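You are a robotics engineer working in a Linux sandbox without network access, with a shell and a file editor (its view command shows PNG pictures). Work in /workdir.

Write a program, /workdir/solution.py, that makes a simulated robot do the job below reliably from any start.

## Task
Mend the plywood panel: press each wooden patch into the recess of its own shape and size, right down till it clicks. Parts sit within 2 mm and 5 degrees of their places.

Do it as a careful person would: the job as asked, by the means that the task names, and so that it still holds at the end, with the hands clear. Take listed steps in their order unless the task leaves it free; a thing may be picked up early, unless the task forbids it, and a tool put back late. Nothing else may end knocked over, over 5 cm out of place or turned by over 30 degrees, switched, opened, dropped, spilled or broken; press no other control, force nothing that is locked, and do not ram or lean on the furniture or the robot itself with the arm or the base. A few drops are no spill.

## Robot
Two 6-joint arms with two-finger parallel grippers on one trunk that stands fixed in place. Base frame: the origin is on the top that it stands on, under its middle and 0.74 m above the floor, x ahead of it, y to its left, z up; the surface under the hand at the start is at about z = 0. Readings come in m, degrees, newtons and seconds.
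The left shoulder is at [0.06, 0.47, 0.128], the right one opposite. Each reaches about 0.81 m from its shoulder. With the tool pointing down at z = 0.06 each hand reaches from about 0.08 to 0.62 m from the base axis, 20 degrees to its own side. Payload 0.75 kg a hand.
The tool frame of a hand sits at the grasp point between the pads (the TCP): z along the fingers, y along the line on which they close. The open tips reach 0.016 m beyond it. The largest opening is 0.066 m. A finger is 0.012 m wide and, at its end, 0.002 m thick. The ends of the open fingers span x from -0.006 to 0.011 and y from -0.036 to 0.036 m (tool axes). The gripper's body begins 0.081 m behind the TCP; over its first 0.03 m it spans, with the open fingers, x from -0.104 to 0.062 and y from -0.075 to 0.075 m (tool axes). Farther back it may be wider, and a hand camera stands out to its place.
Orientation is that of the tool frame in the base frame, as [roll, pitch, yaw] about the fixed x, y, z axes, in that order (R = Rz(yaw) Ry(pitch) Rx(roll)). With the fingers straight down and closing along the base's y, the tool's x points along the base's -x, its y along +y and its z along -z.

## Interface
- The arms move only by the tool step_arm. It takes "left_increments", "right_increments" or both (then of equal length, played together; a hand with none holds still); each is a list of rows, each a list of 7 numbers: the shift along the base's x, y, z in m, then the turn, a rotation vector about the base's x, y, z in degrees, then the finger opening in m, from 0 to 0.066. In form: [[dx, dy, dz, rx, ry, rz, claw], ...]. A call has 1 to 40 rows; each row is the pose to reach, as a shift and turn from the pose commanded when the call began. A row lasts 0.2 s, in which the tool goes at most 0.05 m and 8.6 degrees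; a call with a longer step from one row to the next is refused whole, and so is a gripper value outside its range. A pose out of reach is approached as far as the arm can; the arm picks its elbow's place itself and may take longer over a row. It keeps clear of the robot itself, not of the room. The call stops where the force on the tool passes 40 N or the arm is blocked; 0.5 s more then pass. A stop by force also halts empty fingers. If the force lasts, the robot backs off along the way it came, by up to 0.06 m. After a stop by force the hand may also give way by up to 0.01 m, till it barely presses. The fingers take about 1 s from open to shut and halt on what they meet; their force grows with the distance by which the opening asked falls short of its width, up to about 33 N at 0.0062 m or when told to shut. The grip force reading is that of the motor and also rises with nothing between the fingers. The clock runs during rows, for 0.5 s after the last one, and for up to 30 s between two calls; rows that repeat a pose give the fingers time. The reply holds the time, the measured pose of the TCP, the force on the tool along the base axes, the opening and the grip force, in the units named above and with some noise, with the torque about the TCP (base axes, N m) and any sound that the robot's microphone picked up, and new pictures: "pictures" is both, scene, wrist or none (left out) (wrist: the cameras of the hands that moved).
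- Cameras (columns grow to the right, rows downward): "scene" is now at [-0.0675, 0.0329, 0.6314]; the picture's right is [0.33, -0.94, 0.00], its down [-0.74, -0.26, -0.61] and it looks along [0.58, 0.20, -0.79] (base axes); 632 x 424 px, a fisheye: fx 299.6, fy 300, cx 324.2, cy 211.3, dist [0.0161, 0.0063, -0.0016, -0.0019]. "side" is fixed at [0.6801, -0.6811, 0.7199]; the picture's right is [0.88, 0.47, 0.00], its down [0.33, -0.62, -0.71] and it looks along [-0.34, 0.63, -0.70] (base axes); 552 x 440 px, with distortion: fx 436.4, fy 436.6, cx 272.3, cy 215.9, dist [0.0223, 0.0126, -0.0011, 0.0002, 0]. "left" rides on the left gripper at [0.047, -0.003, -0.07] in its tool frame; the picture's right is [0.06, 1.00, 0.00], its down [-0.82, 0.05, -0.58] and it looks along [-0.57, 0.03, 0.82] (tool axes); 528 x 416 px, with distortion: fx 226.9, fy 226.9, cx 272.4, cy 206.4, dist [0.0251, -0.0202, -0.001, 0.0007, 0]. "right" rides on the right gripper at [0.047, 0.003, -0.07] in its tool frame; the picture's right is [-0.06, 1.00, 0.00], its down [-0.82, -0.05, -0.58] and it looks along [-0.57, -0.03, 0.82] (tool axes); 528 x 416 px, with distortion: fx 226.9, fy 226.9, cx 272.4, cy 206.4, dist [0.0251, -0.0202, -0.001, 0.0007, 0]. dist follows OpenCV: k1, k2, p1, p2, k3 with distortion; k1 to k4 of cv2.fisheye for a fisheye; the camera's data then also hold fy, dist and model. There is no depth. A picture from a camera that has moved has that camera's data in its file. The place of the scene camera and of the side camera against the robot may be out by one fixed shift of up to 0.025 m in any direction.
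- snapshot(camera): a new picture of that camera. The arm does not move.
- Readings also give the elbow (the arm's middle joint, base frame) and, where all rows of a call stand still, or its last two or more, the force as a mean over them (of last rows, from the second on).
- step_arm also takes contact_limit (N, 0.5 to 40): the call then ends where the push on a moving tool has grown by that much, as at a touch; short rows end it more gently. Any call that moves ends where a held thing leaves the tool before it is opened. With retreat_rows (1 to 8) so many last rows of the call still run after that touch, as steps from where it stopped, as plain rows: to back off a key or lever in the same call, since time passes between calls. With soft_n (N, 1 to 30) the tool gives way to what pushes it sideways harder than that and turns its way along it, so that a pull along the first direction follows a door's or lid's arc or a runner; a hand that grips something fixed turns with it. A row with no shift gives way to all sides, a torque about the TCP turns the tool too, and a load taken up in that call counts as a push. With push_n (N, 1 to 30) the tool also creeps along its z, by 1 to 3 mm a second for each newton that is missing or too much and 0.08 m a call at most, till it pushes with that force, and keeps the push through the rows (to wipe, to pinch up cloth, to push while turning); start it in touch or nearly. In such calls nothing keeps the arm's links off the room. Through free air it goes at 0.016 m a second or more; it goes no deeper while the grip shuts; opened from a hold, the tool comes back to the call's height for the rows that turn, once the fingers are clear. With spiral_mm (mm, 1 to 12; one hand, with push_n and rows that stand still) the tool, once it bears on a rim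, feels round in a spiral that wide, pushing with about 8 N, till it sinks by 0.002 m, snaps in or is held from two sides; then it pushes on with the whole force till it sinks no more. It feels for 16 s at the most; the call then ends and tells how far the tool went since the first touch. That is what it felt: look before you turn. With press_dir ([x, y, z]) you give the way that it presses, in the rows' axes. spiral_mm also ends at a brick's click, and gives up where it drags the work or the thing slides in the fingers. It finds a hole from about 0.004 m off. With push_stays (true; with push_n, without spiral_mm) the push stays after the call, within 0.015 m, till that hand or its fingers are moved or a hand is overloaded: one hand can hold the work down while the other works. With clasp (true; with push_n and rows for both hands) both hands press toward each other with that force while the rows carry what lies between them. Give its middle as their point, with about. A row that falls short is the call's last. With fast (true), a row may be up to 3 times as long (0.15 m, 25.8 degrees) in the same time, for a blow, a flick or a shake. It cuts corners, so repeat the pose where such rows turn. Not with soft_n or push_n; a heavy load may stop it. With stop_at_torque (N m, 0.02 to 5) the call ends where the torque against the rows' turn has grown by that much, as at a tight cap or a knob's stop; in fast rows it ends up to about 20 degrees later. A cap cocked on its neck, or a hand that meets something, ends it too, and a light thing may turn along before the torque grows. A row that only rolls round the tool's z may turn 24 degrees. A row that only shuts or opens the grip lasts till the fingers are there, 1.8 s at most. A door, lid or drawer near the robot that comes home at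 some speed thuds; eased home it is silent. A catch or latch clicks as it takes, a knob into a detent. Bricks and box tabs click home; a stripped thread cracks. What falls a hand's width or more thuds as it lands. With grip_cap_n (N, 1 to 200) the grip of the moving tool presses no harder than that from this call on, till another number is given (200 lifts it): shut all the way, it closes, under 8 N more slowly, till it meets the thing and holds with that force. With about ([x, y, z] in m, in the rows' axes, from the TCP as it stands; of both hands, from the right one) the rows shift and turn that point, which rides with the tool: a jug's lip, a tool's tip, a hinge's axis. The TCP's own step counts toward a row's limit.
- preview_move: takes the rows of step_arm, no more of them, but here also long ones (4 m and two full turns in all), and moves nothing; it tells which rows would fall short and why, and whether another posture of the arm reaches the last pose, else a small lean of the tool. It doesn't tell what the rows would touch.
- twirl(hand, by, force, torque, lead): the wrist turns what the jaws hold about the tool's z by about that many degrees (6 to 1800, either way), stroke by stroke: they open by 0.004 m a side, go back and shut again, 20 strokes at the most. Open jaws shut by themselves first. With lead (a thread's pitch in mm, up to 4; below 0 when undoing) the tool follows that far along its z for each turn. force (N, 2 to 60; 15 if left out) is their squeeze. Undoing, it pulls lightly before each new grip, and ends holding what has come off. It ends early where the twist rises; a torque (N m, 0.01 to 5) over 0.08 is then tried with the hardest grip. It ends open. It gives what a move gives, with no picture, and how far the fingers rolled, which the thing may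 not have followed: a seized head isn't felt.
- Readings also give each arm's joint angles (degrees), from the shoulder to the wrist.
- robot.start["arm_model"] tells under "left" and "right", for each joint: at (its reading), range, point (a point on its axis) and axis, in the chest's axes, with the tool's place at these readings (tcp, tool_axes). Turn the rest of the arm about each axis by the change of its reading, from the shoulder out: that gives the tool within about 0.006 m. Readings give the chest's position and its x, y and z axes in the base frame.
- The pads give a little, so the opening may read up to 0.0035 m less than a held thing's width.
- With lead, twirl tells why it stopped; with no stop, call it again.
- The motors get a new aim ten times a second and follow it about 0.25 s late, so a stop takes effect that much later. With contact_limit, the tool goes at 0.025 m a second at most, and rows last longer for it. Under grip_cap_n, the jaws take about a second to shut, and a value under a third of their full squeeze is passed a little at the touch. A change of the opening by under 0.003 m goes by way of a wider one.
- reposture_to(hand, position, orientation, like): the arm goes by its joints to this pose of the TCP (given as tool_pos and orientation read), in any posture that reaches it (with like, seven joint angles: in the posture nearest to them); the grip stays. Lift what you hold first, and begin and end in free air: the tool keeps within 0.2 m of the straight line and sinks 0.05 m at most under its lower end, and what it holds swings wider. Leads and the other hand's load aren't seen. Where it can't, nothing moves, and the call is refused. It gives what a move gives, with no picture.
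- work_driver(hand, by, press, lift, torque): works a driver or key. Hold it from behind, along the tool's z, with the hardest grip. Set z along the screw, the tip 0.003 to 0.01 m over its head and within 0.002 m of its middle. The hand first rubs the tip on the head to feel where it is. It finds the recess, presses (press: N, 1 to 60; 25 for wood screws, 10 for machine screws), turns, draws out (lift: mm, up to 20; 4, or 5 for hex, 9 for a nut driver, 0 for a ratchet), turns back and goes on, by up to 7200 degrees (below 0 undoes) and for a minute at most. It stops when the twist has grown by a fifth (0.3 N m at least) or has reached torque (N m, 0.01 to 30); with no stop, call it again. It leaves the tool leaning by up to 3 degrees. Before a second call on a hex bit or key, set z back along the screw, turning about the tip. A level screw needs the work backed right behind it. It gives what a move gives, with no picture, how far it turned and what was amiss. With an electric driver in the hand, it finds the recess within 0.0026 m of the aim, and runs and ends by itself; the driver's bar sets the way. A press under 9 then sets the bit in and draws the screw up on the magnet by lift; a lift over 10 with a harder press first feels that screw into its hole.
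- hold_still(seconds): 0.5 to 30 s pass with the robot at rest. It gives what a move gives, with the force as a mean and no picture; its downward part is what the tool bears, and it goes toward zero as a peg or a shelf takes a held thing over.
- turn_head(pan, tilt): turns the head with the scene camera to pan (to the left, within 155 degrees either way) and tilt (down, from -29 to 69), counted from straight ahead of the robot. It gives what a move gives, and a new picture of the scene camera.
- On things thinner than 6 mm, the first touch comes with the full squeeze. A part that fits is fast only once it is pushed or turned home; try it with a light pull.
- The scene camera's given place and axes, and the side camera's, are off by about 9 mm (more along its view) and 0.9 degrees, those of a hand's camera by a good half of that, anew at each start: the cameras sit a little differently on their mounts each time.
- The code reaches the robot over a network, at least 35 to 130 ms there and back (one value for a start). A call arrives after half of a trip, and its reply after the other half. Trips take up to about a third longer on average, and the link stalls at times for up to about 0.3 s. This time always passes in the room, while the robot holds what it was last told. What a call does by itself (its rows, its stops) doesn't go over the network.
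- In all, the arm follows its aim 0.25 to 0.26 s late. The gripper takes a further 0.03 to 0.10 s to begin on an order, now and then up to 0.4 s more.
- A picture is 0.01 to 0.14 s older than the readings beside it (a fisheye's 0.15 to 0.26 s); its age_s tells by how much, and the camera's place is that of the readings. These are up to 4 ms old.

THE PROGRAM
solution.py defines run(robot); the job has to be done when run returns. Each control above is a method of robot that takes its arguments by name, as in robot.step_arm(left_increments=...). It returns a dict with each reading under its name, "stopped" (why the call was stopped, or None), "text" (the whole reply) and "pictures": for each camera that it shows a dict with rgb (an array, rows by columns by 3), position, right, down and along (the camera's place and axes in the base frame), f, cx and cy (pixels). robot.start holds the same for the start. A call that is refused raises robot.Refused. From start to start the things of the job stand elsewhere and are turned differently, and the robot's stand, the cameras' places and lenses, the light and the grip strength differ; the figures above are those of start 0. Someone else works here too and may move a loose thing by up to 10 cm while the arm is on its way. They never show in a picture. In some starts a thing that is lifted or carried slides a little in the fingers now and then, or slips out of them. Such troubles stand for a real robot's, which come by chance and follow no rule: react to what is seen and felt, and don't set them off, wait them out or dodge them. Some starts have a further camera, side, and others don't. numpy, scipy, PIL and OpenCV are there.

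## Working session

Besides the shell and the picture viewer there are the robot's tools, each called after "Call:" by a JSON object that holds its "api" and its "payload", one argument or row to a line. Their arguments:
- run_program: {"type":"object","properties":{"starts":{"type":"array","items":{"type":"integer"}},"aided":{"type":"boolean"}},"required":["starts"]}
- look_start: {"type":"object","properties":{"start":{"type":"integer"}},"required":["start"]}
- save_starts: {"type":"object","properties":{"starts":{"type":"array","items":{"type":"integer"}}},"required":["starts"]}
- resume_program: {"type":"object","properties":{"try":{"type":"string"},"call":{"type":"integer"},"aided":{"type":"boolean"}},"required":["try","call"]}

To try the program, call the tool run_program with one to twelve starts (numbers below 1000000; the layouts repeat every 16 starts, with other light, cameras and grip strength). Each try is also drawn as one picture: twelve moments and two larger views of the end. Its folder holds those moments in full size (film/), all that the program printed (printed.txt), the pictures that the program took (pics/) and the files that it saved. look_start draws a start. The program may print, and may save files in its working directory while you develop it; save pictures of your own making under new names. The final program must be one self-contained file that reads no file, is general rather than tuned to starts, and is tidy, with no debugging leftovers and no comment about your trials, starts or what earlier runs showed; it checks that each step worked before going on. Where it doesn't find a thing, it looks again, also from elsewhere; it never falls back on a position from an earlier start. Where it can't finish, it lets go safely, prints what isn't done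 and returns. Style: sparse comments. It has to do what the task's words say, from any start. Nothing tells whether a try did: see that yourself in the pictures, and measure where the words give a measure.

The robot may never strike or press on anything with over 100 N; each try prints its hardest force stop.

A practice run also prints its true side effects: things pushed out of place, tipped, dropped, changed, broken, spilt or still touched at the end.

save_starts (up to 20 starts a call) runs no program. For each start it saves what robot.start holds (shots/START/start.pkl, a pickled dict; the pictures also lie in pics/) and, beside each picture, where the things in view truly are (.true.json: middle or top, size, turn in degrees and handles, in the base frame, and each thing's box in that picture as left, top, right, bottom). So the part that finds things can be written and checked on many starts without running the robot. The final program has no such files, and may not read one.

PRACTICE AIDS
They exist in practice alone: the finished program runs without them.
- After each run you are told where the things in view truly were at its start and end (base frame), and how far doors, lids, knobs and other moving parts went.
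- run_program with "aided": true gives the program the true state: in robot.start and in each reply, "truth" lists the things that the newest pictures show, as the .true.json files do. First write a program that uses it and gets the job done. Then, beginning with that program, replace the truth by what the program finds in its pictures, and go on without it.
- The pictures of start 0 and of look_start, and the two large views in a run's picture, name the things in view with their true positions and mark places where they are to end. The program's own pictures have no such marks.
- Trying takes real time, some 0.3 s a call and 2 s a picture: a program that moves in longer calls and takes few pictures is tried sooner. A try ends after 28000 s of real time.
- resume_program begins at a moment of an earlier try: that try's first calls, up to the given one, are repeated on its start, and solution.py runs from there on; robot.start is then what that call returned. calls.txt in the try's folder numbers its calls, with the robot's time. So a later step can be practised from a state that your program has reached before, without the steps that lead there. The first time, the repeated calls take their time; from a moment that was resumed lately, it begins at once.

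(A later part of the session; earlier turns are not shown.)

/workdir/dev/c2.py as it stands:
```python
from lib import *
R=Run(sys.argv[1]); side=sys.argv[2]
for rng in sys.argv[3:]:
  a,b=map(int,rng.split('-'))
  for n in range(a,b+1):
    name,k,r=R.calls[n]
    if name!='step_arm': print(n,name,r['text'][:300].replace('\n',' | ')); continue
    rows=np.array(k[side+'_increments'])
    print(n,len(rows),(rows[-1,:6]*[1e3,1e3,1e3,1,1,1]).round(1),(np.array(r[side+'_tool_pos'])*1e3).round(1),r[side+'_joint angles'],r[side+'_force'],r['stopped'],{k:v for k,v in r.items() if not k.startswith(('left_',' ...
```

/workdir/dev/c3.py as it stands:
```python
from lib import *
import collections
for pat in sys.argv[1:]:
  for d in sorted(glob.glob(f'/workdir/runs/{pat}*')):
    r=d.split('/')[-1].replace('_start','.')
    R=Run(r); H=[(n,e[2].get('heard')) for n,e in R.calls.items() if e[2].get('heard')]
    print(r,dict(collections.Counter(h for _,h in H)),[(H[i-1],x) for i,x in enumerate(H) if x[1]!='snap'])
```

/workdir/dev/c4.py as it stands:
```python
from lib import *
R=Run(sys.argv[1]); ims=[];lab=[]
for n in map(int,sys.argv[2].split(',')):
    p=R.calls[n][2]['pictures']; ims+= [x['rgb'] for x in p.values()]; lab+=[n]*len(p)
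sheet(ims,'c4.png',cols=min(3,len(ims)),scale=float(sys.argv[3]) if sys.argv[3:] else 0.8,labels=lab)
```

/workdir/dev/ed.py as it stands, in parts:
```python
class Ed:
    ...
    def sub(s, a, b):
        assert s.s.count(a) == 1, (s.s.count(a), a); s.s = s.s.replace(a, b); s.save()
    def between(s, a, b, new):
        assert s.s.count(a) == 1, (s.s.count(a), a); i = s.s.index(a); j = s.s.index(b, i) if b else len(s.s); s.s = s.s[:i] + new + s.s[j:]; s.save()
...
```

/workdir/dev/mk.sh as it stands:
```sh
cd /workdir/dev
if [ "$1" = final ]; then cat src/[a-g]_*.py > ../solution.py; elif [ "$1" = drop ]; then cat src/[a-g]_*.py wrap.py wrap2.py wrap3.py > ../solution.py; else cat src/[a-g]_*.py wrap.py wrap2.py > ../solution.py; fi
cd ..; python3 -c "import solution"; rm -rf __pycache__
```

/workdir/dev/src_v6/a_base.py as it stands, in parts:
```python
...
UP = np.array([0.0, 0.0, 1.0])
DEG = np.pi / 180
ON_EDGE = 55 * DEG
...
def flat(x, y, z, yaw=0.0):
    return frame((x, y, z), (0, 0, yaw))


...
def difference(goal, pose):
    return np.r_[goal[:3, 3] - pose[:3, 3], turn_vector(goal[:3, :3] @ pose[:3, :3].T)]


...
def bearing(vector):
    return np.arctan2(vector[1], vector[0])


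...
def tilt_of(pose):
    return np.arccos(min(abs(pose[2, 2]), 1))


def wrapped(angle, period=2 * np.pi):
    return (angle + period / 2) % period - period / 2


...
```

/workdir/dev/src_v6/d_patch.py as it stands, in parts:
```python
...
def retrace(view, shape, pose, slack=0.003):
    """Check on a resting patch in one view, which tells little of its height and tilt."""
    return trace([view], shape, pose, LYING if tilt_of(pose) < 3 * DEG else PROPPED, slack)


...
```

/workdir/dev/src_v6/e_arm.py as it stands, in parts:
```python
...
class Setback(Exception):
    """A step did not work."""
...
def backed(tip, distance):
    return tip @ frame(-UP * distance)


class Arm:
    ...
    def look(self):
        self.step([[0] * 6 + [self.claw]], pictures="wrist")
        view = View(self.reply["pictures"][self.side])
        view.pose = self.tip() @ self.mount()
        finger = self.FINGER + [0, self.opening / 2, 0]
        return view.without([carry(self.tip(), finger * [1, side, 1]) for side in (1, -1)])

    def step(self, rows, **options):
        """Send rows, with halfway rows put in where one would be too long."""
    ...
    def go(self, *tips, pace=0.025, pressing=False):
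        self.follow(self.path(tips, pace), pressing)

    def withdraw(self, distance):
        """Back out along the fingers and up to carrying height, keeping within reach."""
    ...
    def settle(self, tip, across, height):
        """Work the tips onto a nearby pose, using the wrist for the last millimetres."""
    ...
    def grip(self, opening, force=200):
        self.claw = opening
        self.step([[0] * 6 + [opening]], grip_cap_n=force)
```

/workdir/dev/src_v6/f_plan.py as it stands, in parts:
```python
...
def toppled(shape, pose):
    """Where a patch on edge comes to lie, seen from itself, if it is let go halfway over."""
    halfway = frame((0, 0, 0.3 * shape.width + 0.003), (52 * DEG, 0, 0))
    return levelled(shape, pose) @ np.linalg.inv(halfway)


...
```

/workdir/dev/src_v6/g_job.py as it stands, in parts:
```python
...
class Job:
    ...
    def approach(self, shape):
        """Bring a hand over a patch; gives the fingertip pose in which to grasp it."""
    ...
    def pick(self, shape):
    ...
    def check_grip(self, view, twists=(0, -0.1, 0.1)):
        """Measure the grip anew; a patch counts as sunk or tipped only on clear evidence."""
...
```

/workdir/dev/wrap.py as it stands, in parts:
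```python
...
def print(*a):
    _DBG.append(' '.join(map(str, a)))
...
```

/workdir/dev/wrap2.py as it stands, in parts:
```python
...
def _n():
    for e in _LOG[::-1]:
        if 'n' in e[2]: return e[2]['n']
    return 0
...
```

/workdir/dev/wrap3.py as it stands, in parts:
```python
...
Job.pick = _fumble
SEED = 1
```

```bash
cd /workdir/dev && sed -i 's/^R=Run(sys.argv\[1\]); side=sys.argv\[2\]/R=Run(sys.argv[1])/; s/for rng in sys.argv\[3:\]/for rng in sys.argv[2:]/; s/^    rows=np.array/    side="left" if "left_increments" in k else "right"; rows=np.array/; s/,r\[.stopped.\],{k:v.*$/,r.get("heard",""))/' c2.py; for a in "18.113 100-107" "18.113 211-215" "18.116 126-130" "18.119 69-73" "18.118 281-286 304-318"; do echo $a; python3 c2.py $a | cut -c1-135; done; python3 story.py 018_start118 "large boat" | cut -c1-130 | tail -22
```

```text
18.113 100-107
100 2 [-1.3  2.5  0.1  0.7  0.4 -0.1] [231.9 -53.6  48.3] [70.7, 46.7, 0.0, 51.5, 3.2, 83.3, -19.9] [-3.9, 13.1, -1.3] 
101 5 [ -0.2   0.8 -15.7   0.4   0.1   0.1] [231.9 -55.   41.8] [70.7, 46.9, 0.0, 52.4, 3.4, 81.7, -19.9] [1.7, -1.6, 7.3] 
102 3 [ 0.  0. -4.  0. -0.  0.] [232.5 -55.   40.5] [70.6, 46.9, 0.0, 52.7, 3.3, 81.4, -19.9] [3.8, -6.7, 13.7] 
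103 3 [ 0.  0. -4.  0. -0.  0.] [232.5 -55.   39.4] [70.6, 46.7, 0.0, 53.2, 3.3, 80.7, -19.8] [0.2, 0.8, 13.3] 
104 3 [ 0.   0.1 -5.   0.  -0.   0. ] [232.6 -55.1  39.2] [70.7, 46.7, 0.0, 53.2, 3.3, 80.7, -19.8] [1.4, -1.2, 16.5] 
105 4 [ 0.   0.1 -6.   0.  -0.   0. ] [232.5 -56.   36. ] [70.7, 46.7, 0.0, 53.9, 3.3, 79.6, -19.8] [3.8, -8.2, 20.8] 
106 4 [ 0.   0.1 -7.   0.  -0.   0. ] [232.7 -56.5  34.2] [70.7, 46.7, 0.0, 54.3, 3.3, 78.9, -19.8] [2.8, -6.1, 23.9] 
107 1 [ 0.4 -2.7 23.2 -1.5 -0.4  0.1] [232.1 -55.5  34.4] [70.7, 46.6, 0.0, 54.5, 3.3, 79.1, -19.8] [-6.3, 21.7, -1.1] 
18.113 211-215
211 6 [ -0.2  -0.8 -15.   -0.1   0.   -0.1] [ 248.3 -182.2   37.4] [56.0, 8.7, 0.0, 117.8, 1.7, 54.0, -34.9] [1.2, 1.3, 14.5] 
212 3 [ 0. -0. -4. -0. -0. -0.] [ 248.3 -181.6   35.3] [56.0, 9.0, 0.0, 117.9, 1.8, 53.5, -34.8] [1.7, -0.8, 19.2] 
213 3 [ 0. -0. -4. -0. -0. -0.] [ 248.3 -181.6   35.2] [56.0, 8.9, 0.0, 118.0, 1.8, 53.3, -34.8] [1.6, -1.6, 33.6] snap
214 1 [ 0.7  1.   8.9  0.6 -0.4 -0.3] [ 248.4 -181.6   35.3] [56.0, 8.9, 0.0, 118.1, 1.8, 53.3, -34.7] [1.2, -2.3, 12.7] pop
215 1 [0. 0. 0. 0. 0. 0.] [ 249.7 -181.7   35.5] [55.8, 8.9, 0.0, 118.0, 1.8, 53.1, -34.8] [0.3, 0.8, 2.2] 
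18.116 126-130
126 3 [ 0. -0. -4. -0. -0. -0.] [ 382.  -189.3   37.2] [40.8, 22.3, 0.0, 96.8, 0.6, 61.9, -45.1] [0.9, -0.4, 17.7] 
127 3 [ 0. -0. -4. -0. -0. -0.] [ 382.5 -189.3   35.7] [40.8, 22.3, 0.0, 97.1, 0.6, 61.4, -45.1] [-1.4, -2.1, 20.8] 
128 3 [ 0. -0. -5. -0. -0. -0.] [ 382.7 -189.1   34.2] [40.8, 22.5, 0.0, 97.2, 0.6, 61.0, -45.1] [-1.6, -2.3, 29.3] snap
129 1 [ 0.1  0.5 12.2  0.4 -0.4  0.1] [ 382.6 -189.1   34.3] [40.8, 22.5, 0.0, 97.2, 0.6, 61.1, -45.1] [-6.5, -7.7, 5.3] pop
130 1 [0. 0. 0. 0. 0. 0.] [ 383.6 -189.1   34.4] [40.7, 22.5, 0.0, 97.2, 0.6, 60.9, -45.2] [-2.5, -5.2, 4.6] 
18.119 69-73
69 3 [ 0. -0. -4. -0. -0. -0.] [313.4 -41.3  38.3] [57.6, 34.4, 0.0, 76.0, 4.7, 70.3, -36.6] [2.3, 3.4, 18.6] 
70 3 [ 0. -0. -4. -0. -0. -0.] [313.6 -41.1  38.3] [57.6, 34.3, 0.0, 76.2, 4.7, 69.9, -36.6] [3.7, 4.0, 21.8] 
71 3 [ 0. -0. -5. -0. -0. -0.] [313.6 -41.   38.3] [57.6, 34.0, 0.0, 76.7, 4.7, 69.4, -36.6] [2.6, 3.1, 26.9] snap
72 1 [-0.1  0.2 14.8  0.9 -0.4  0.1] [313.8 -41.2  38.4] [57.6, 33.8, 0.0, 76.9, 4.7, 69.0, -36.6] [4.5, 6.3, 11.3] pop
73 1 [0. 0. 0. 0. 0. 0.] [316.1 -42.2  38.6] [57.4, 33.8, 0.0, 77.0, 4.4, 68.8, -36.5] [6.7, 8.4, 10.0] 
18.118 281-286 304-318
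281 2 [ 2.2 -0.9  0.1 -0.2 -0.6 -0. ] [405.   30.8  52.4] [52.7, 48.4, 0.0, 47.5, -2.3, 85.2, -35.4] [-3.5, 5.9, -7.1] 
282 7 [ -2.7   3.9 -45.1   2.3   1.8  -0.1] [404.6  29.5  38.6] [52.8, 48.6, 0.0, 49.8, -2.4, 82.2, -35.0] [8.8, -11.8, 16.6] 
283 3 [-0.  0. -4. -0.  0. -0.] [404.5  29.1  37. ] [52.8, 48.5, 0.0, 50.2, -2.4, 81.7, -35.0] [8.6, -11.8, 19.1] 
284 3 [-0.  0. -4. -0.  0. -0.] [404.8  28.6  35.9] [52.8, 48.5, 0.0, 50.6, -2.4, 81.1, -35.0] [8.7, -11.4, 20.8] 
285 3 [-0.  0. -5. -0.  0. -0.] [404.6  28.2  34.3] [52.9, 48.4, 0.0, 50.9, -2.4, 80.7, -35.0] [4.5, -6.6, 22.9] 
286 1 [-0.1 -3.  12.9 -0.8 -0.8  0.2] [404.6  28.1  34.3] [52.9, 48.5, 0.0, 50.8, -2.4, 80.7, -35.0] [-13.9, 18.9, 6.4] 
304 2 [-0.6 -2.6 -0.1 -0.7  0.2  0.1] [403.9  27.9  42.8] [52.9, 50.1, 0.0, 46.2, -2.2, 85.6, -39.6] [-11.7, 15.7, 0.0] 
305 2 [ 1.5  0.   0.  -0.  -0.4  0.2] [405.   27.3  42.8] [52.9, 50.1, 0.0, 46.2, -2.3, 85.2, -39.4] [-1.4, 2.1, 2.4] 
306 5 [ -0.8   0.7 -15.3   0.3   0.2  -0.1] [405.   27.9  34.5] [52.9, 50.1, 0.0, 47.6, -2.3, 83.7, -39.7] [2.1, -5.5, 11.4] 
307 3 [-0.  0. -4. -0.  0. -0.] [405.2  27.1  34. ] [52.9, 50.2, 0.0, 47.7, -2.3, 83.4, -39.6] [1.4, -3.7, 14.3] 
308 3 [-0.  0. -4. -0.  0. -0.] [405.   27.   33.5] [52.9, 49.9, 0.0, 48.2, -2.3, 82.9, -39.6] [7.7, -11.9, 20.7] 
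309 3 [-0.  0. -5. -0.  0. -0.] [405.1  26.9  33.5] [52.9, 49.8, 0.0, 48.4, -2.3, 82.7, -39.6] [1.2, -1.1, 23.2] 
310 1 [ 0.6 -0.6 15.2 -0.5 -0.4 -0.2] [405.   26.8  33.6] [52.9, 49.9, 0.0, 48.3, -2.3, 82.8, -39.6] [-5.6, 5.7, 7.2] 
311 1 [0. 0. 0. 0. 0. 0.] [408.1  27.9  33.8] [52.7, 49.9, 0.0, 48.2, -2.5, 82.5, -39.7] [-9.0, 12.8, 3.3] 
312 6 [ 5.5 -0.4 82.7 -2.7 -2.4  0.6] [411.6  27.9  85.1] [52.4, 49.5, 0.0, 39.2, -2.6, 91.8, -39.9] [-2.6, 3.2, -9.5] 
313 9 [ -7.7   6.3 -14.7  -4.3   0.1  41.7] [405.6  34.   76.2] [52.6, 44.2, 0.0, 50.8, -2.8, 83.5, 2.5] [20.6, -25.9, 1.4] 
314 4 [ -2.    4.  -51.6   2.1   2.3  -0.2] [402.5  37.   51.7] [52.6, 44.2, 0.0, 55.5, -2.6, 79.0, 2.5] [4.9, -4.6, 5.8] 
315 2 [ 3.4 -2.5  0.2 -0.7 -1.  -0.1] [404.2  35.5  47.6] [52.5, 44.6, 0.0, 55.5, -2.7, 78.3, 2.5] [-6.2, 7.1, 2.4] 
316 4 [ -2.6   2.2 -16.3   0.9   0.7  -0. ] [404.6  35.4  44.7] [52.5, 44.7, 0.0, 55.9, -2.7, 77.6, 2.5] [6.1, -10.6, 20.8] 
317 1 [ 0.6  0.5  5.1 -0.1 -0.1 -0. ] [404.6  35.3  44.7] [52.5, 44.7, 0.0, 55.9, -2.7, 77.6, 2.5] [-2.0, 0.5, 12.1] 
318 6 [ 0.5 -1.  71.  -2.5 -1.9  0.3] [403.8  38.9  78.8] [52.4, 42.9, 0.0, 52.6, -2.7, 83.1, 2.3] [-1.4, 2.0, -8.9] 
 [262] inspect True 
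 [263] grasp left patch [159.7 39.3 7.4 0. 0.1 82.3] r 0.451 lean 0 open 54 [ 81. 27. 93. -2. 62. -16.] 0.1s
 [271] shut 0.0367 seen 0.66 [ -3.2 0.5 -2.9 0.5 0.2 -179.9] z 6.9
 [273] grip [-2.9 -0. -2.8 0.3 0.2 0. ] [0.63, 0.68, 0.78] 0.0367 
 [275] grip [-3.3 -0.1 -2.5 0.1 0.2 -0.1] [0.68, 0.74, 0.76] 0.0367 
 [285] press False 4 [ 0.01 -3.17 -1.99 -0.99 -0.88 0.32] [4.5, -6.6, 22.9]
 [289] grip [ 1.9 -1. -2.5 0. 0.2 3.6] [0.43, 0.49, 0.63] SLID 0.0367 
 [296] press False 4 [-0.26 -3.15 -1.46 -1.54 -0.59 0.13] [3.5, -7.0, 19.8]
 [300] grip [-6. -0. 0.6 -0.2 0.2 4.1] [0.58, 0.68, 0.7] SLID 0.0367 
 [309] press True 4 [ 0.65 -0.59 0.26 -0.64 -0.25 -0.06] [1.2, -1.1, 23.2]
 [316] press False 1 [ 0.62 0.55 3.12 -0.09 -0.68 0.04] [6.1, -10.6, 20.8]
Setback with the large boat patch: it did not click
|319
 [319] grasp left patch [426.9 40. 19.5 0. 0. 90.1] r 0.563 lean 0 open 54 [ 53. 49. 49. -2. 83. -36.] 0.1s
 [321] seen 
 [323] TILTED 0.59 [427.3 42.7 25.4 -0.1 0.1 90.5] tilt 0
 [324] inspect True 
 [324] grasp left patch [427.3 42.7 25.4 -0.1 0.1 90.5] r 0.561 lean 0 open 54 [ 52. 48. 50. -2. 83. -36.] 0.1s
 [334] shut 0.0367 seen 0.82 [ -3.1 -0.4 -2.4 0.5 -0.2 -179.8] z 23.6
 [336] grip [-3.6 -0.7 -2.4 0.4 -0.2 1.1] [0.6, 0.69, 0.73] 0.0367 
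 [338] grip [-1.7 -0.2 -4.3 0.1 -0.2 -0.1] [0.6, 0.7, 0.78] SLID 0.0367 
 [346] press True CLICK 1 [-0.24 0.71 -1.34 0.86 0.73 0.09] [10.8, -16.1, 18.0]
```

```bash
cd /workdir/dev && cat > e1.py <<'E'
from ed import Ed
a=Ed('a')
a.sub("from contextlib import suppress\n","")
e=Ed('e')
e.between("    def grip(self, opening","","""    def grip(self, opening):
        self.claw = opening
        self.step([[0] * 6 + [opening]])
""")
g=Ed('g')
g.between("    def pick(self","    def check_grip(",'''    def pick(self, shape):
        tip = self.approach(shape)
        arm = self.arm
        self.bench.failed_grasps.append(tip)  # until it has worked
        arm.go(backed(tip, 0.02), pace=0.015)
        arm.settle(backed(tip, 0.018), 0.0025, 0.005)
        arm.settle(tip, 0.001, 0.0008)
        seen = retrace(arm.look(), shape, self.bench.loose[shape], 0.005)
        if seen.support < 0.35 or np.linalg.norm(difference(tip, arm.tip())[:3]) > 0.007:
            raise Setback("the fingers are not round it")
        facing = bearing(np.cross(arm.tip()[:3, 1] @ seen.pose[:3, :3], UP))
        skew = 0 if shape.kind == "round" else wrapped(facing, np.pi)
        pose = toppled(shape, seen.pose) if tilt_of(seen.pose) > ON_EDGE else seen.pose @ flat(0, 0, 0, facing - skew)
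        try:
            self.lift(shape, pose)
        finally:
            self.bench.loose.pop(shape, None)
        self.check_grip(arm.look(), np.linspace(0, skew, 1 + int(abs(skew) / (5 * DEG))))
        self.bench.failed_grasps.pop()

    def lift(self, shape, pose):
        self.arm.grip(0)
        if not self.arm.holding:
            raise Setback("the fingers shut on nothing")
        self.held, self.grip = shape, np.linalg.inv(self.arm.tip()) @ pose
        self.grip[1, 3] = 0
        self.arm.withdraw(0.03)

''')
g.sub('''        if not self.held:
            return
        seat =''','''        seat =''')
E
python3 e1.py; grep -n "def grip" -A8 src/e_arm.py; grep -n "grip_cap\|force=" src/*; cat >> wrap3.py <<'E'
_hear = Job.hear; _deaf = []
def _deaf_hear(s, x):
    if x == 'snap':
        _deaf.append(1)
        if len(_deaf) == 3: print(f'  [{_n()}] HEARD deaf'); _HEARD.append('snap'); return
    _hear(s, x)
Job.hear = _deaf_hear
E
sed -i 's/^SEED = 1/SEED = 2/' wrap3.py; sh mk.sh drop
```

```text
271:    def grip(self, opening):
272-        self.claw = opening
273-        self.step([[0] * 6 + [opening]])
```

Call:
{"api": "run_program", "payload": {
  "starts": [80,82,83,84,87,92,94,95],
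  "aided": true
}}

```text
start 80: the program ran to its end; ended at 738 s after 492 calls; force stops 0; side effects: none; picture: runs/019_start80/film.png
truly, at the start (base frame, m): large boat patch middle [0.564, -0.307, 0.008], turned -31.0 degrees; small round patch middle [0.23, -0.389, 0.008], turned -51.0 degrees; small butterfly patch middle [0.275, 0.369, 0.008], turned 8.0 degrees; tiny boat patch middle [0.28, 0.276, 0.008], turned -122.0 degrees; large round patch middle [0.351, 0.288, 0.008], turned -70.0 degrees; medium round patch middle [0.574, -0.389, 0.008], turned 75.0 degrees; small boat patch middle [0.473, -0.365, 0.008], turned -111.0 degrees; medium boat patch middle [0.641, 0.06, 0.008], turned -147.0 degrees; large butterfly patch middle [0.462, 0.292, 0.008], turned 68.0 degrees; plywood panel middle [0.35, -0.08, 0.009], turned -90.0 degrees
truly, at the end (base frame, m): large boat patch middle [0.402, 0.083, 0.02], turned 90.0 degrees; small round patch middle [0.428, -0.021, 0.02], turned -20.0 degrees; small butterfly patch middle [0.39, -0.107, 0.02], turned -91.0 degrees; tiny boat patch middle [0.432, -0.189, 0.02], turned -90.0 degrees; large round patch middle [0.392, -0.267, 0.02], turned 169.0 degrees; medium round patch middle [0.284, 0.107, 0.02], turned -130.0 degrees; small boat patch middle [0.314, 0.009, 0.02], turned -90.0 degrees; medium boat patch middle [0.28, -0.104, 0.02], turned 90.0 degrees; large butterfly patch middle [0.298, -0.231, 0.02], turned 90.0 degrees
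3 setbacks; 0 misses; {'pop': 1, 'snap': 10} All patches have clicked into their recesses. real 794 cpu 26

start 82: the program ran to its end; ended at 956 s after 620 calls; force stops 0; side effects: none; picture: runs/019_start82/film.png
truly, at the start (base frame, m): large boat patch middle [0.487, -0.401, 0.008], turned -150.0 degrees; small round patch middle [0.295, -0.33, 0.008], turned 66.0 degrees; small butterfly patch middle [0.241, 0.448, 0.008], turned -13.0 degrees; tiny boat patch middle [0.242, 0.282, 0.008], turned -39.0 degrees; large round patch middle [0.331, 0.433, 0.008], turned 176.0 degrees; medium round patch middle [0.457, -0.482, 0.008], turned -12.0 degrees; small boat patch middle [0.344, -0.412, 0.008], turned -114.0 degrees; medium boat patch middle [0.435, 0.401, 0.008], turned 17.0 degrees; large butterfly patch middle [0.484, 0.285, 0.008], turned -8.0 degrees; plywood panel middle [0.35, -0.03, 0.009], turned -90.0 degrees
truly, at the end (base frame, m): large boat patch middle [0.401, 0.132, 0.02], turned -90.0 degrees; small round patch middle [0.428, 0.028, 0.02], turned 143.0 degrees; small butterfly patch middle [0.39, -0.058, 0.02], turned -89.0 degrees; tiny boat patch middle [0.432, -0.14, 0.02], turned -90.0 degrees; large round patch middle [0.392, -0.218, 0.02], turned 51.0 degrees; medium round patch middle [0.283, 0.156, 0.02], turned 88.0 degrees; small boat patch middle [0.313, 0.058, 0.02], turned -89.0 degrees; medium boat patch middle [0.28, -0.055, 0.02], turned 90.0 degrees; large butterfly patch middle [0.298, -0.182, 0.02], turned -90.0 degrees
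9 setbacks; 0 misses; {'pop': 2, 'snap': 11} All patches have clicked into their recesses. real 1051 cpu 62

start 83: the program ran to its end; ended at 845 s after 538 calls; force stops 0; side effects: none; picture: runs/019_start83/film.png
truly, at the start (base frame, m): large boat patch middle [0.425, -0.566, 0.008], turned -175.0 degrees; small round patch middle [0.156, -0.38, 0.008], turned 176.0 degrees; small butterfly patch middle [0.198, 0.394, 0.008], turned -29.0 degrees; tiny boat patch middle [0.232, 0.239, 0.008], turned -25.0 degrees; large round patch middle [0.409, 0.283, 0.008], turned -20.0 degrees; medium round patch middle [0.332, -0.591, 0.008], turned 14.0 degrees; small boat patch middle [0.353, -0.42, 0.008], turned 140.0 degrees; medium boat patch middle [0.578, 0.186, 0.008], turned -106.0 degrees; large butterfly patch middle [0.413, 0.2, 0.008], turned -151.0 degrees; plywood panel middle [0.35, -0.13, 0.009], turned -90.0 degrees
truly, at the end (base frame, m): large boat patch middle [0.402, 0.032, 0.02], turned -90.0 degrees; small round patch middle [0.428, -0.072, 0.02], turned 118.0 degrees; small butterfly patch middle [0.39, -0.158, 0.02], turned -90.0 degrees; tiny boat patch middle [0.432, -0.24, 0.02], turned -90.0 degrees; large round patch middle [0.392, -0.318, 0.02], turned -111.0 degrees; medium round patch middle [0.284, 0.056, 0.02], turned 107.0 degrees; small boat patch middle [0.314, -0.042, 0.02], turned -90.0 degrees; medium boat patch middle [0.28, -0.155, 0.02], turned -90.0 degrees; large butterfly patch middle [0.298, -0.282, 0.02], turned 90.0 degrees; plywood panel middle [0.35, -0.13, 0.009], turned -90.0 degrees
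8 setbacks; 1 misses; {'snap': 10, 'pop': 1} All patches have clicked into their recesses. real 901 cpu 40

start 84: the program ran to its end; ended at 1050 s after 690 calls; force stops 0; side effects: none; picture: runs/019_start84/film.png
truly, at the start (base frame, m): large boat patch middle [0.484, -0.417, 0.008], turned -16.0 degrees; small round patch middle [0.19, -0.394, 0.008], turned 59.0 degrees; small butterfly patch middle [0.183, 0.337, 0.008], turned 21.0 degrees; tiny boat patch middle [0.074, 0.143, 0.008], turned -80.0 degrees; large round patch middle [0.399, 0.319, 0.008], turned -155.0 degrees; medium round patch middle [0.281, -0.486, 0.008], turned -114.0 degrees; small boat patch middle [0.314, -0.386, 0.008], turned 161.0 degrees; medium boat patch middle [0.476, 0.178, 0.008], turned -118.0 degrees; large butterfly patch middle [0.356, 0.225, 0.008], turned -6.0 degrees; plywood panel middle [0.3, -0.08, 0.009], turned -90.0 degrees
truly, at the end (base frame, m): large boat patch middle [0.352, 0.081, 0.02], turned 90.0 degrees; small round patch middle [0.378, -0.023, 0.02], turned 105.0 degrees; small butterfly patch middle [0.34, -0.109, 0.02], turned -90.0 degrees; tiny boat patch middle [0.382, -0.191, 0.02], turned -90.0 degrees; large round patch middle [0.342, -0.269, 0.02], turned 115.0 degrees; medium round patch middle [0.234, 0.106, 0.02], turned -26.0 degrees; small boat patch middle [0.264, 0.007, 0.02], turned -90.0 degrees; medium boat patch middle [0.23, -0.105, 0.02], turned -90.0 degrees; large butterfly patch middle [0.248, -0.233, 0.02], turned 90.0 degrees; taped trimmings bundle middle [0.66, -0.6, 0.02], turned -89.0 degrees; plywood panel middle [0.3, -0.081, 0.009], turned -90.0 degrees
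9 setbacks; 1 misses; {'snap': 10, 'pop': 1} All patches have clicked into their recesses. real 1107 cpu 66

start 87: the program ran to its end; ended at 764 s after 554 calls; force stops 0; side effects: none; picture: runs/019_start87/film.png
truly, at the start (base frame, m): large boat patch middle [0.435, -0.441, 0.008], turned -84.0 degrees; small round patch middle [0.176, -0.482, 0.008], turned -12.0 degrees; small butterfly patch middle [0.13, 0.357, 0.008], turned -50.0 degrees; tiny boat patch middle [0.276, 0.242, 0.008], turned 70.0 degrees; large round patch middle [0.332, 0.355, 0.008], turned 57.0 degrees; medium round patch middle [0.353, -0.553, 0.008], turned 102.0 degrees; small boat patch middle [0.345, -0.436, 0.008], turned -150.0 degrees; medium boat patch middle [0.59, 0.179, 0.008], turned 25.0 degrees; large butterfly patch middle [0.369, 0.232, 0.008], turned -130.0 degrees; plywood panel middle [0.35, -0.13, 0.009], turned -90.0 degrees
truly, at the end (base frame, m): large boat patch middle [0.403, 0.031, 0.02], turned 90.0 degrees; small round patch middle [0.429, -0.073, 0.02], turned 47.0 degrees; small butterfly patch middle [0.391, -0.159, 0.02], turned 90.0 degrees; tiny boat patch middle [0.433, -0.241, 0.02], turned -90.0 degrees; large round patch middle [0.393, -0.319, 0.02], turned -78.0 degrees; medium round patch middle [0.285, 0.055, 0.02], turned 168.0 degrees; small boat patch middle [0.315, -0.043, 0.02], turned -90.0 degrees; medium boat patch middle [0.281, -0.156, 0.02], turned -90.0 degrees; large butterfly patch middle [0.299, -0.283, 0.02], turned 90.0 degrees; plywood panel middle [0.351, -0.131, 0.009], turned -90.0 degrees
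3 setbacks; 0 misses; {'snap': 10, 'pop': 1} All patches have clicked into their recesses. real 808 cpu 34

start 92: the program ran to its end; ended at 837 s after 534 calls; force stops 0; side effects: none; picture: runs/019_start92/film.png
truly, at the start (base frame, m): large boat patch middle [0.448, -0.328, 0.008], turned -172.0 degrees; small round patch middle [0.108, -0.344, 0.008], turned 176.0 degrees; small butterfly patch middle [0.337, 0.426, 0.008], turned 36.0 degrees; tiny boat patch middle [0.151, 0.142, 0.008], turned -67.0 degrees; large round patch middle [0.355, 0.32, 0.008], turned -40.0 degrees; medium round patch middle [0.443, -0.446, 0.008], turned 56.0 degrees; small boat patch middle [0.3, -0.338, 0.008], turned 159.0 degrees; medium boat patch middle [0.478, 0.271, 0.008], turned 136.0 degrees; large butterfly patch middle [0.552, 0.144, 0.008], turned 179.0 degrees; plywood panel middle [0.35, -0.03, 0.009], turned -90.0 degrees
truly, at the end (base frame, m): large boat patch middle [0.402, 0.132, 0.02], turned -90.0 degrees; small round patch middle [0.428, 0.028, 0.02], turned 103.0 degrees; small butterfly patch middle [0.39, -0.058, 0.02], turned -90.0 degrees; tiny boat patch middle [0.433, -0.14, 0.02], turned -89.0 degrees; large round patch middle [0.393, -0.218, 0.02], turned -128.0 degrees; medium round patch middle [0.284, 0.156, 0.02], turned 130.0 degrees; small boat patch middle [0.314, 0.058, 0.02], turned 90.0 degrees; medium boat patch middle [0.28, -0.055, 0.02], turned 90.0 degrees; large butterfly patch middle [0.299, -0.182, 0.02], turned 90.0 degrees
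8 setbacks; 0 misses; {'snap': 10, 'pop': 1} All patches have clicked into their recesses. real 888 cpu 36

start 94: the program ran to its end; ended at 873 s after 561 calls; force stops 0; side effects: none; picture: runs/019_start94/film.png
truly, at the start (base frame, m): large boat patch middle [0.418, -0.305, 0.008], turned 89.0 degrees; small round patch middle [0.092, -0.193, 0.008], turned -179.0 degrees; small butterfly patch middle [0.364, 0.514, 0.008], turned 119.0 degrees; tiny boat patch middle [0.186, 0.434, 0.008], turned -157.0 degrees; large round patch middle [0.327, 0.383, 0.008], turned 154.0 degrees; medium round patch middle [0.093, -0.244, 0.008], turned 48.0 degrees; small boat patch middle [0.219, -0.255, 0.008], turned 147.0 degrees; medium boat patch middle [0.44, 0.401, 0.008], turned -156.0 degrees; large butterfly patch middle [0.415, 0.328, 0.008], turned 7.0 degrees; plywood panel middle [0.3, 0.02, 0.009], turned -90.0 degrees
truly, at the end (base frame, m): large boat patch middle [0.352, 0.182, 0.02], turned 90.0 degrees; small round patch middle [0.378, 0.078, 0.02], turned -148.0 degrees; small butterfly patch middle [0.34, -0.008, 0.02], turned 90.0 degrees; tiny boat patch middle [0.382, -0.09, 0.02], turned -90.0 degrees; large round patch middle [0.342, -0.168, 0.02], turned 1.0 degrees; medium round patch middle [0.234, 0.206, 0.02], turned 64.0 degrees; small boat patch middle [0.264, 0.108, 0.02], turned -89.0 degrees; medium boat patch middle [0.23, -0.005, 0.02], turned 90.0 degrees; large butterfly patch middle [0.248, -0.132, 0.02], turned -90.0 degrees; taped trimmings bundle middle [0.66, -0.5, 0.02], turned -89.0 degrees
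5 setbacks; 0 misses; {'snap': 10, 'pop': 1} All patches have clicked into their recesses. real 923 cpu 40

start 95: the program ran to its end; ended at 898 s after 565 calls; force stops 0; side effects: none; picture: runs/019_start95/film.png
truly, at the start (base frame, m): large boat patch middle [0.454, -0.414, 0.008], turned -102.0 degrees; small round patch middle [0.288, -0.365, 0.008], turned -50.0 degrees; small butterfly patch middle [0.164, 0.353, 0.008], turned -58.0 degrees; tiny boat patch middle [0.146, 0.146, 0.008], turned 149.0 degrees; large round patch middle [0.452, 0.228, 0.008], turned -97.0 degrees; medium round patch middle [0.424, -0.529, 0.008], turned -82.0 degrees; small boat patch middle [0.371, -0.393, 0.008], turned 32.0 degrees; medium boat patch middle [0.595, 0.23, 0.008], turned -113.0 degrees; large butterfly patch middle [0.375, 0.258, 0.008], turned 68.0 degrees; plywood panel middle [0.35, -0.08, 0.009], turned -90.0 degrees
truly, at the end (base frame, m): large boat patch middle [0.401, 0.082, 0.021], turned -90.0 degrees; small round patch middle [0.427, -0.022, 0.02], turned -25.0 degrees; small butterfly patch middle [0.389, -0.108, 0.02], turned 91.0 degrees; tiny boat patch middle [0.431, -0.19, 0.02], turned 90.0 degrees; large round patch middle [0.391, -0.268, 0.02], turned 161.0 degrees; medium round patch middle [0.283, 0.106, 0.02], turned 13.0 degrees; small boat patch middle [0.313, 0.008, 0.02], turned 91.0 degrees; medium boat patch middle [0.279, -0.105, 0.02], turned 90.0 degrees; large butterfly patch middle [0.297, -0.232, 0.02], turned -90.0 degrees
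6 setbacks; 0 misses; {'pop, pop': 1, 'pop': 1, 'snap': 11} All patches have clicked into their recesses. real 923 cpu 37
```

```bash
cd /workdir/dev && python3 story.py 019 | grep '!' | cut -c1-420; python3 c3.py 019_start95 019_start82
```

```text
start80 small boat |126 !DEAF in in in in !it did not click |176 !POP in CLICK
start82 small boat |34 rest |52 CLICK |295 !POP CLICK
start82 small round |140 rest |161 !DEAF in in in in !it did not click |215 T0.77/z19/t26(z20 t0) T0.79/z20/t20(z20 t0)(z20 t0) !POP !there is no free place !there is no free place !there is no free place !there is no free place |254 rest |275 CLICK
start82 large boat |356 DROP(z8 t0) |373 !the fingers are not ro |386 T0.64/z8/t0(z8 t0)(z8 t0) rest |415 in CLICK
start83 small round |119 !DEAF in in in in !it did not click |169 !POP CLICK
start83 medium boat |188 !the fingers shut on no |205 rest |228 CLICK
start83 large boat |307 DROP(z31 t18) |324 chg1 T0.72/z30/t16(z31 t18)(z31 t18) T0.72/z31/t22(z31 t18)(z31 t18) T0.70/z31/t22(z31 t18)(z31 t18) !it does not stay in on |348 rest |374 in CLICK
start84 small boat |130 DROP(z26 t0) |148 chg1 T0.51/z26/t0(z26 t0) T0.50/z26/t0(z26 t0) !DEAF in in in in !it did not click |202 T0.67/z22/t16(z20 t0) !POP rest |226 CLICK
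start84 large butterfly |249 DROP(z15 t28) |263 chg1 T0.81/z16/t24(z15 t28)(z15 t28) !the fingers shut on no |281 rest |303 CLICK
start84 small round |328 DROP(z26 t0) |348 chg1 T0.48/z25/t0(z26 t0) T0.51/z22/t75(z26 t0) T0.43/z13/t66(z26 t0) !it is not where it was |369 chg1 T0.43/z20/t0(z26 t0) !it is nowhere to be se |660 chg1 T0.61/z25/t0(z26 t0)(z26 t0) CLICK
start84 small butterfly |499 !the held thing left th |518 chg2 T0.49/z25/t0(z26 t0) T0.60/z18/t0(z26 t0) T0.61/z23/t12(z26 t0) !the fingers shut on no |546 chg2 T0.56/z25/t0(z26 t0) T0.50/z25/t0(z26 t0) rest |575 miss CLICK
start87 large boat |114 rest |138 !DEAF in !POP CLICK
start92 tiny boat |72 !the fingers are not ro |82 T0.57/z7/t0(z8 t0)(z8 t0) rest |109 CLICK
start92 large boat |129 DROP(z8 t0) |143 rest |166 !DEAF in in in in !it did not click |213 !POP CLICK
start92 large butterfly |231 DROP(z8 t0) |249 rest |272 !the held thing left th |286 CLICK
start94 small boat |172 rest |196 in !DEAF in in in !it did not click |245 !POP CLICK
start95 small boat |104 in !DEAF in in in !it did not click |158 !POP CLICK |500 !the fingers shut on no |516 rest |540 CLICK
start95 large butterfly |273 DROP(z8 t0) |289 rest |310 !the held thing left th |326 CLICK
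start95 medium boat |455 rest !POP, POP |478 CLICK
019.95 {'snap': 11, 'pop': 1, 'pop, pop': 1} [((135, 'snap'), (168, 'pop')), ((452, 'snap'), (471, 'pop, pop'))]
019.82 {'snap': 11, 'pop': 2} [((182, 'snap'), (238, 'pop')), ((292, 'snap'), (303, 'pop'))]
```

```bash
cd /workdir/dev && python3 story.py 019_start95 "medium boat" | cut -c1-140 | head -12; python3 c2.py 19.95 468-473 | cut -c1-140; python3 story.py 019_start82 "small round" | cut -c1-150 | sed -n '/^|215/,/^|275/p'; python3 story.py 019_start83 "medium boat" | cut -c1-140 | head -9; python3 story.py 019_start83 "large boat" | cut -c1-140 | sed -n '/^|324/,/^|348/p' | grep grasp; python3 c4.py 19.95 469,472 0.8
```

```text
|455
 [456] grasp left patch [613. 220.9 7.6 -0. -0. 68. ] r 0.583 lean 10 open 50 [ 22. 54. 42. 8. 81. -82.] 0.1s
 [458] seen medium boat 0.87
 [458] inspect True T[0.595, 0.23, 0.008] yaw -113.0 tilt 0
 [458] grasp left patch [613.4 220.7 7.4 -0. 0.1 67.3] r 0.583 lean 0 open 50 [ 25. 57. 37. -2. 86. -88.] 0.1s
 [466] shut 0.0308 seen 0.81 [ -3.5 -2.6 -1.4 0.1 0.7 180. ] z 6.7
 [468] grip [-3.2 -0.1 -1.2 -0.1 0.7 -0.1] [0.64, 0.68, 0.75] 0.0308 T[0.6, 0.228, 0.048] yaw -113.0 tilt 0
 [470] rest [175. 0. 7.5 0. 0. -78.8] 0.0s
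 [471] HEARD pop, pop
 [472] grip [ -2.5 -0. 0. -21.4 -1. 6.6] [0.44, 0.49, 0.71] SLID 0.0308 T[0.157, 0.011, 0.04] yaw -73.0 tilt 17
|478
 [480] grasp right patch [175. 0. 7.5 0. 0. -78.8] r 0.485 lean 0 open 50 [ 77. 32. 82. 2. 67. 155.] 0.1s
468 1 [0. 0. 0. 0. 0. 0.] [597.8 222.8  66. ] [25.3, 58.9, 0.0, 24.6, -1.8, 94.6, -88.2] [-23.4, 10.6, -3.3] 
469 snapshot taken
470 preview_move every row is in reach
471 22 [-444.5 -222.7    0.5   -4.4    1.4   33.1] [155.6   2.8  55.3] [79.3, 28.6, 0.0, 82.5, -2.3, 68.6, -0.4] [4.8, -19.0, -2.2] pop, pop
472 1 [0. 0. 0. 0. 0. 0.] [155.5   2.8  55.4] [79.3, 28.6, 0.0, 82.6, -2.3, 68.6, -0.4] [4.1, -19.1, -2.8] 
473 5 [ -0.   -4.  -46.7  23.7   4.   -5.3] [155.2  -1.   23. ] [79.9, 48.2, 0.0, 56.2, -3.2, 97.2, -5.8] [-4.2, 23.3, -1.0] 
|215
 [215] grasp left patch [ 419.5 46.3 19.5 0. 0. -144.7] r 0.572 lean 0 open 38 [ 52. 52. 43. -2. 83. -85.] 0.2s
 [217] seen 
 [219] TILTED 0.77 [ 420.6 43.8 19. -21.4 -12.5 -145.8] tilt 26
 [220] inspect True T[0.429, 0.027, 0.02] yaw 147.0 tilt 0
 [220] grasp left patch [ 420.6 43.8 19. -21.4 -12.5 -145.8] r 0.575 lean 6 open 38 [53. 50. 46. -7. 80. 86.] 1.2s
 [223] seen 
 [225] TILTED 0.79 [420.8 44.8 19.7 11.1 -16.3 50.5] tilt 20
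 [226] inspect True T[0.429, 0.027, 0.02] yaw 147.0 tilt 0
 [226] grasp left patch [420.8 44.8 19.7 11.1 -16.3 50.5] r 0.578 lean 10 open 38 [51. 43. 61. -0. 65. -7.] 0.3s
 [228] seen 
 [228] inspect True T[0.429, 0.027, 0.02] yaw 147.0 tilt 0
 [228] grasp left patch [421.5 43. 20.5 11.1 -16.4 50.4] r 0.579 lean 0 open 38 [51. 55. 38. -1. 86. -6.] 0.3s
 [238] HEARD pop
 [238] shut 0.0186 seen 0.58 [ -4.1 -0. -2. 20.1 -0.7 106.2] z 20.2
 [240] grip [ -7.2 -0.2 3.5 20.1 -0.7 179.5] [0.41, 0.53, 0.55] SLID 0.0186 T[0.428, 0.026, 0.049] yaw 147.0 tilt 2
Setback with the small round patch: there is no free place for it
Setback: there is no free place for it
Setback: there is no free place for it
Setback: there is no free place for it
|254
 [254] grasp left patch [403.9 63.8 43.4 9.6 -14.9 124.1] r 0.552 lean 0 open 38 [51. 45. 52. -1. 81. -8.] 0.3s
 [256] seen small round 0.68
 [256] inspect True T[0.413, 0.044, 0.035] yaw 148.0 tilt 3
 [256] grasp left patch [405.1 60.4 25.8 0. -0.1 0.6] r 0.555 lean 0 open 38 [51. 47. 52. -2. 79. 0.] 0.1s
 [258] seen small round 0.71
 [258] inspect True T[0.413, 0.044, 0.035] yaw 148.0 tilt 3
 [258] grasp left patch [405.3 60.7 26. -0. -0.1 -5.9] r 0.555 lean 0 open 38 [51. 47. 53. -2. 79. 4.] 0.1s
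 [264] shut 0.0187 seen 0.5 [-3.4 -4.9 1.1 0.6 0.5 50.1] z 26.8
 [266] grip [-4.7 0.2 8. 0.6 0.5 -1.1] [0.53, 0.71, 0.72] SLID 0.0187 T[0.416, 0.049, 0.066] yaw 147.0 tilt 3
 [267] rest [385. 300. 7.5 0. 0. -29.6] 0.0s
 [269] grip [-4.7 -0.1 8. 0.6 0.5 4.1] [0.77, 0.77, 0.8] 0.0187 T[0.395, 0.279, 0.06] yaw 163.0 tilt 3
|275
|188
 [189] grasp left patch [577.8 196.2 7.6 -0. -0. 73.5] r 0.585 lean -10 open 50 [24. 55. 41. 13. 81. 99.] 0.1s
 [191] seen medium boat 0.88
 [191] inspect True T[0.578, 0.186, 0.008] yaw -106.0 tilt 0
 [191] grasp left patch [578.7 196.2 7. -0. -0. 73.3] r 0.586 lean 0 open 50 [ 28. 58. 35. 3. 86. 104.] 0.1s
 [201] shut 0.0 seen 0.79 [ -2.8 2.3 -10.6 -0.4 -0.7 -0.5] z 6.6
Setback with the medium boat patch: the fingers shut on nothing
|205
 [205] SEARCH
 [331] grasp right patch [ 319.8 -316.9 29.9 4.5 -14.9 16. ] r 0.303 lean 0 open 62 [ 17. 1. 128. 19. 54. -10.] 0.2s
 [333] grasp right patch [ 321. -318. 26.2 -0. -0. 18.1] r 0.303 lean -20 open 46 [ 26. 14. 111. 2. 75. 9.] 0.1s
 [338] grasp right patch [ 319.4 -317.1 31. 7.7 -20.3 16.8] r 0.303 lean 8 open 54 [ 13. -3. 135. 31. 47. -23.] 0.2s
 [340] grasp right patch [ 323.8 -315.9 26.4 -0.1 -0. 16.2] r 0.306 lean -20 open 54 [ 26. 14. 110. 2. 76. 10.] 0.1s
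 [345] grasp right patch [ 319.7 -317. 31.1 7.9 -19.5 16.8] r 0.303 lean -2 open 54 [ 14. 3. 127. 25. 57. -17.] 0.2s
```

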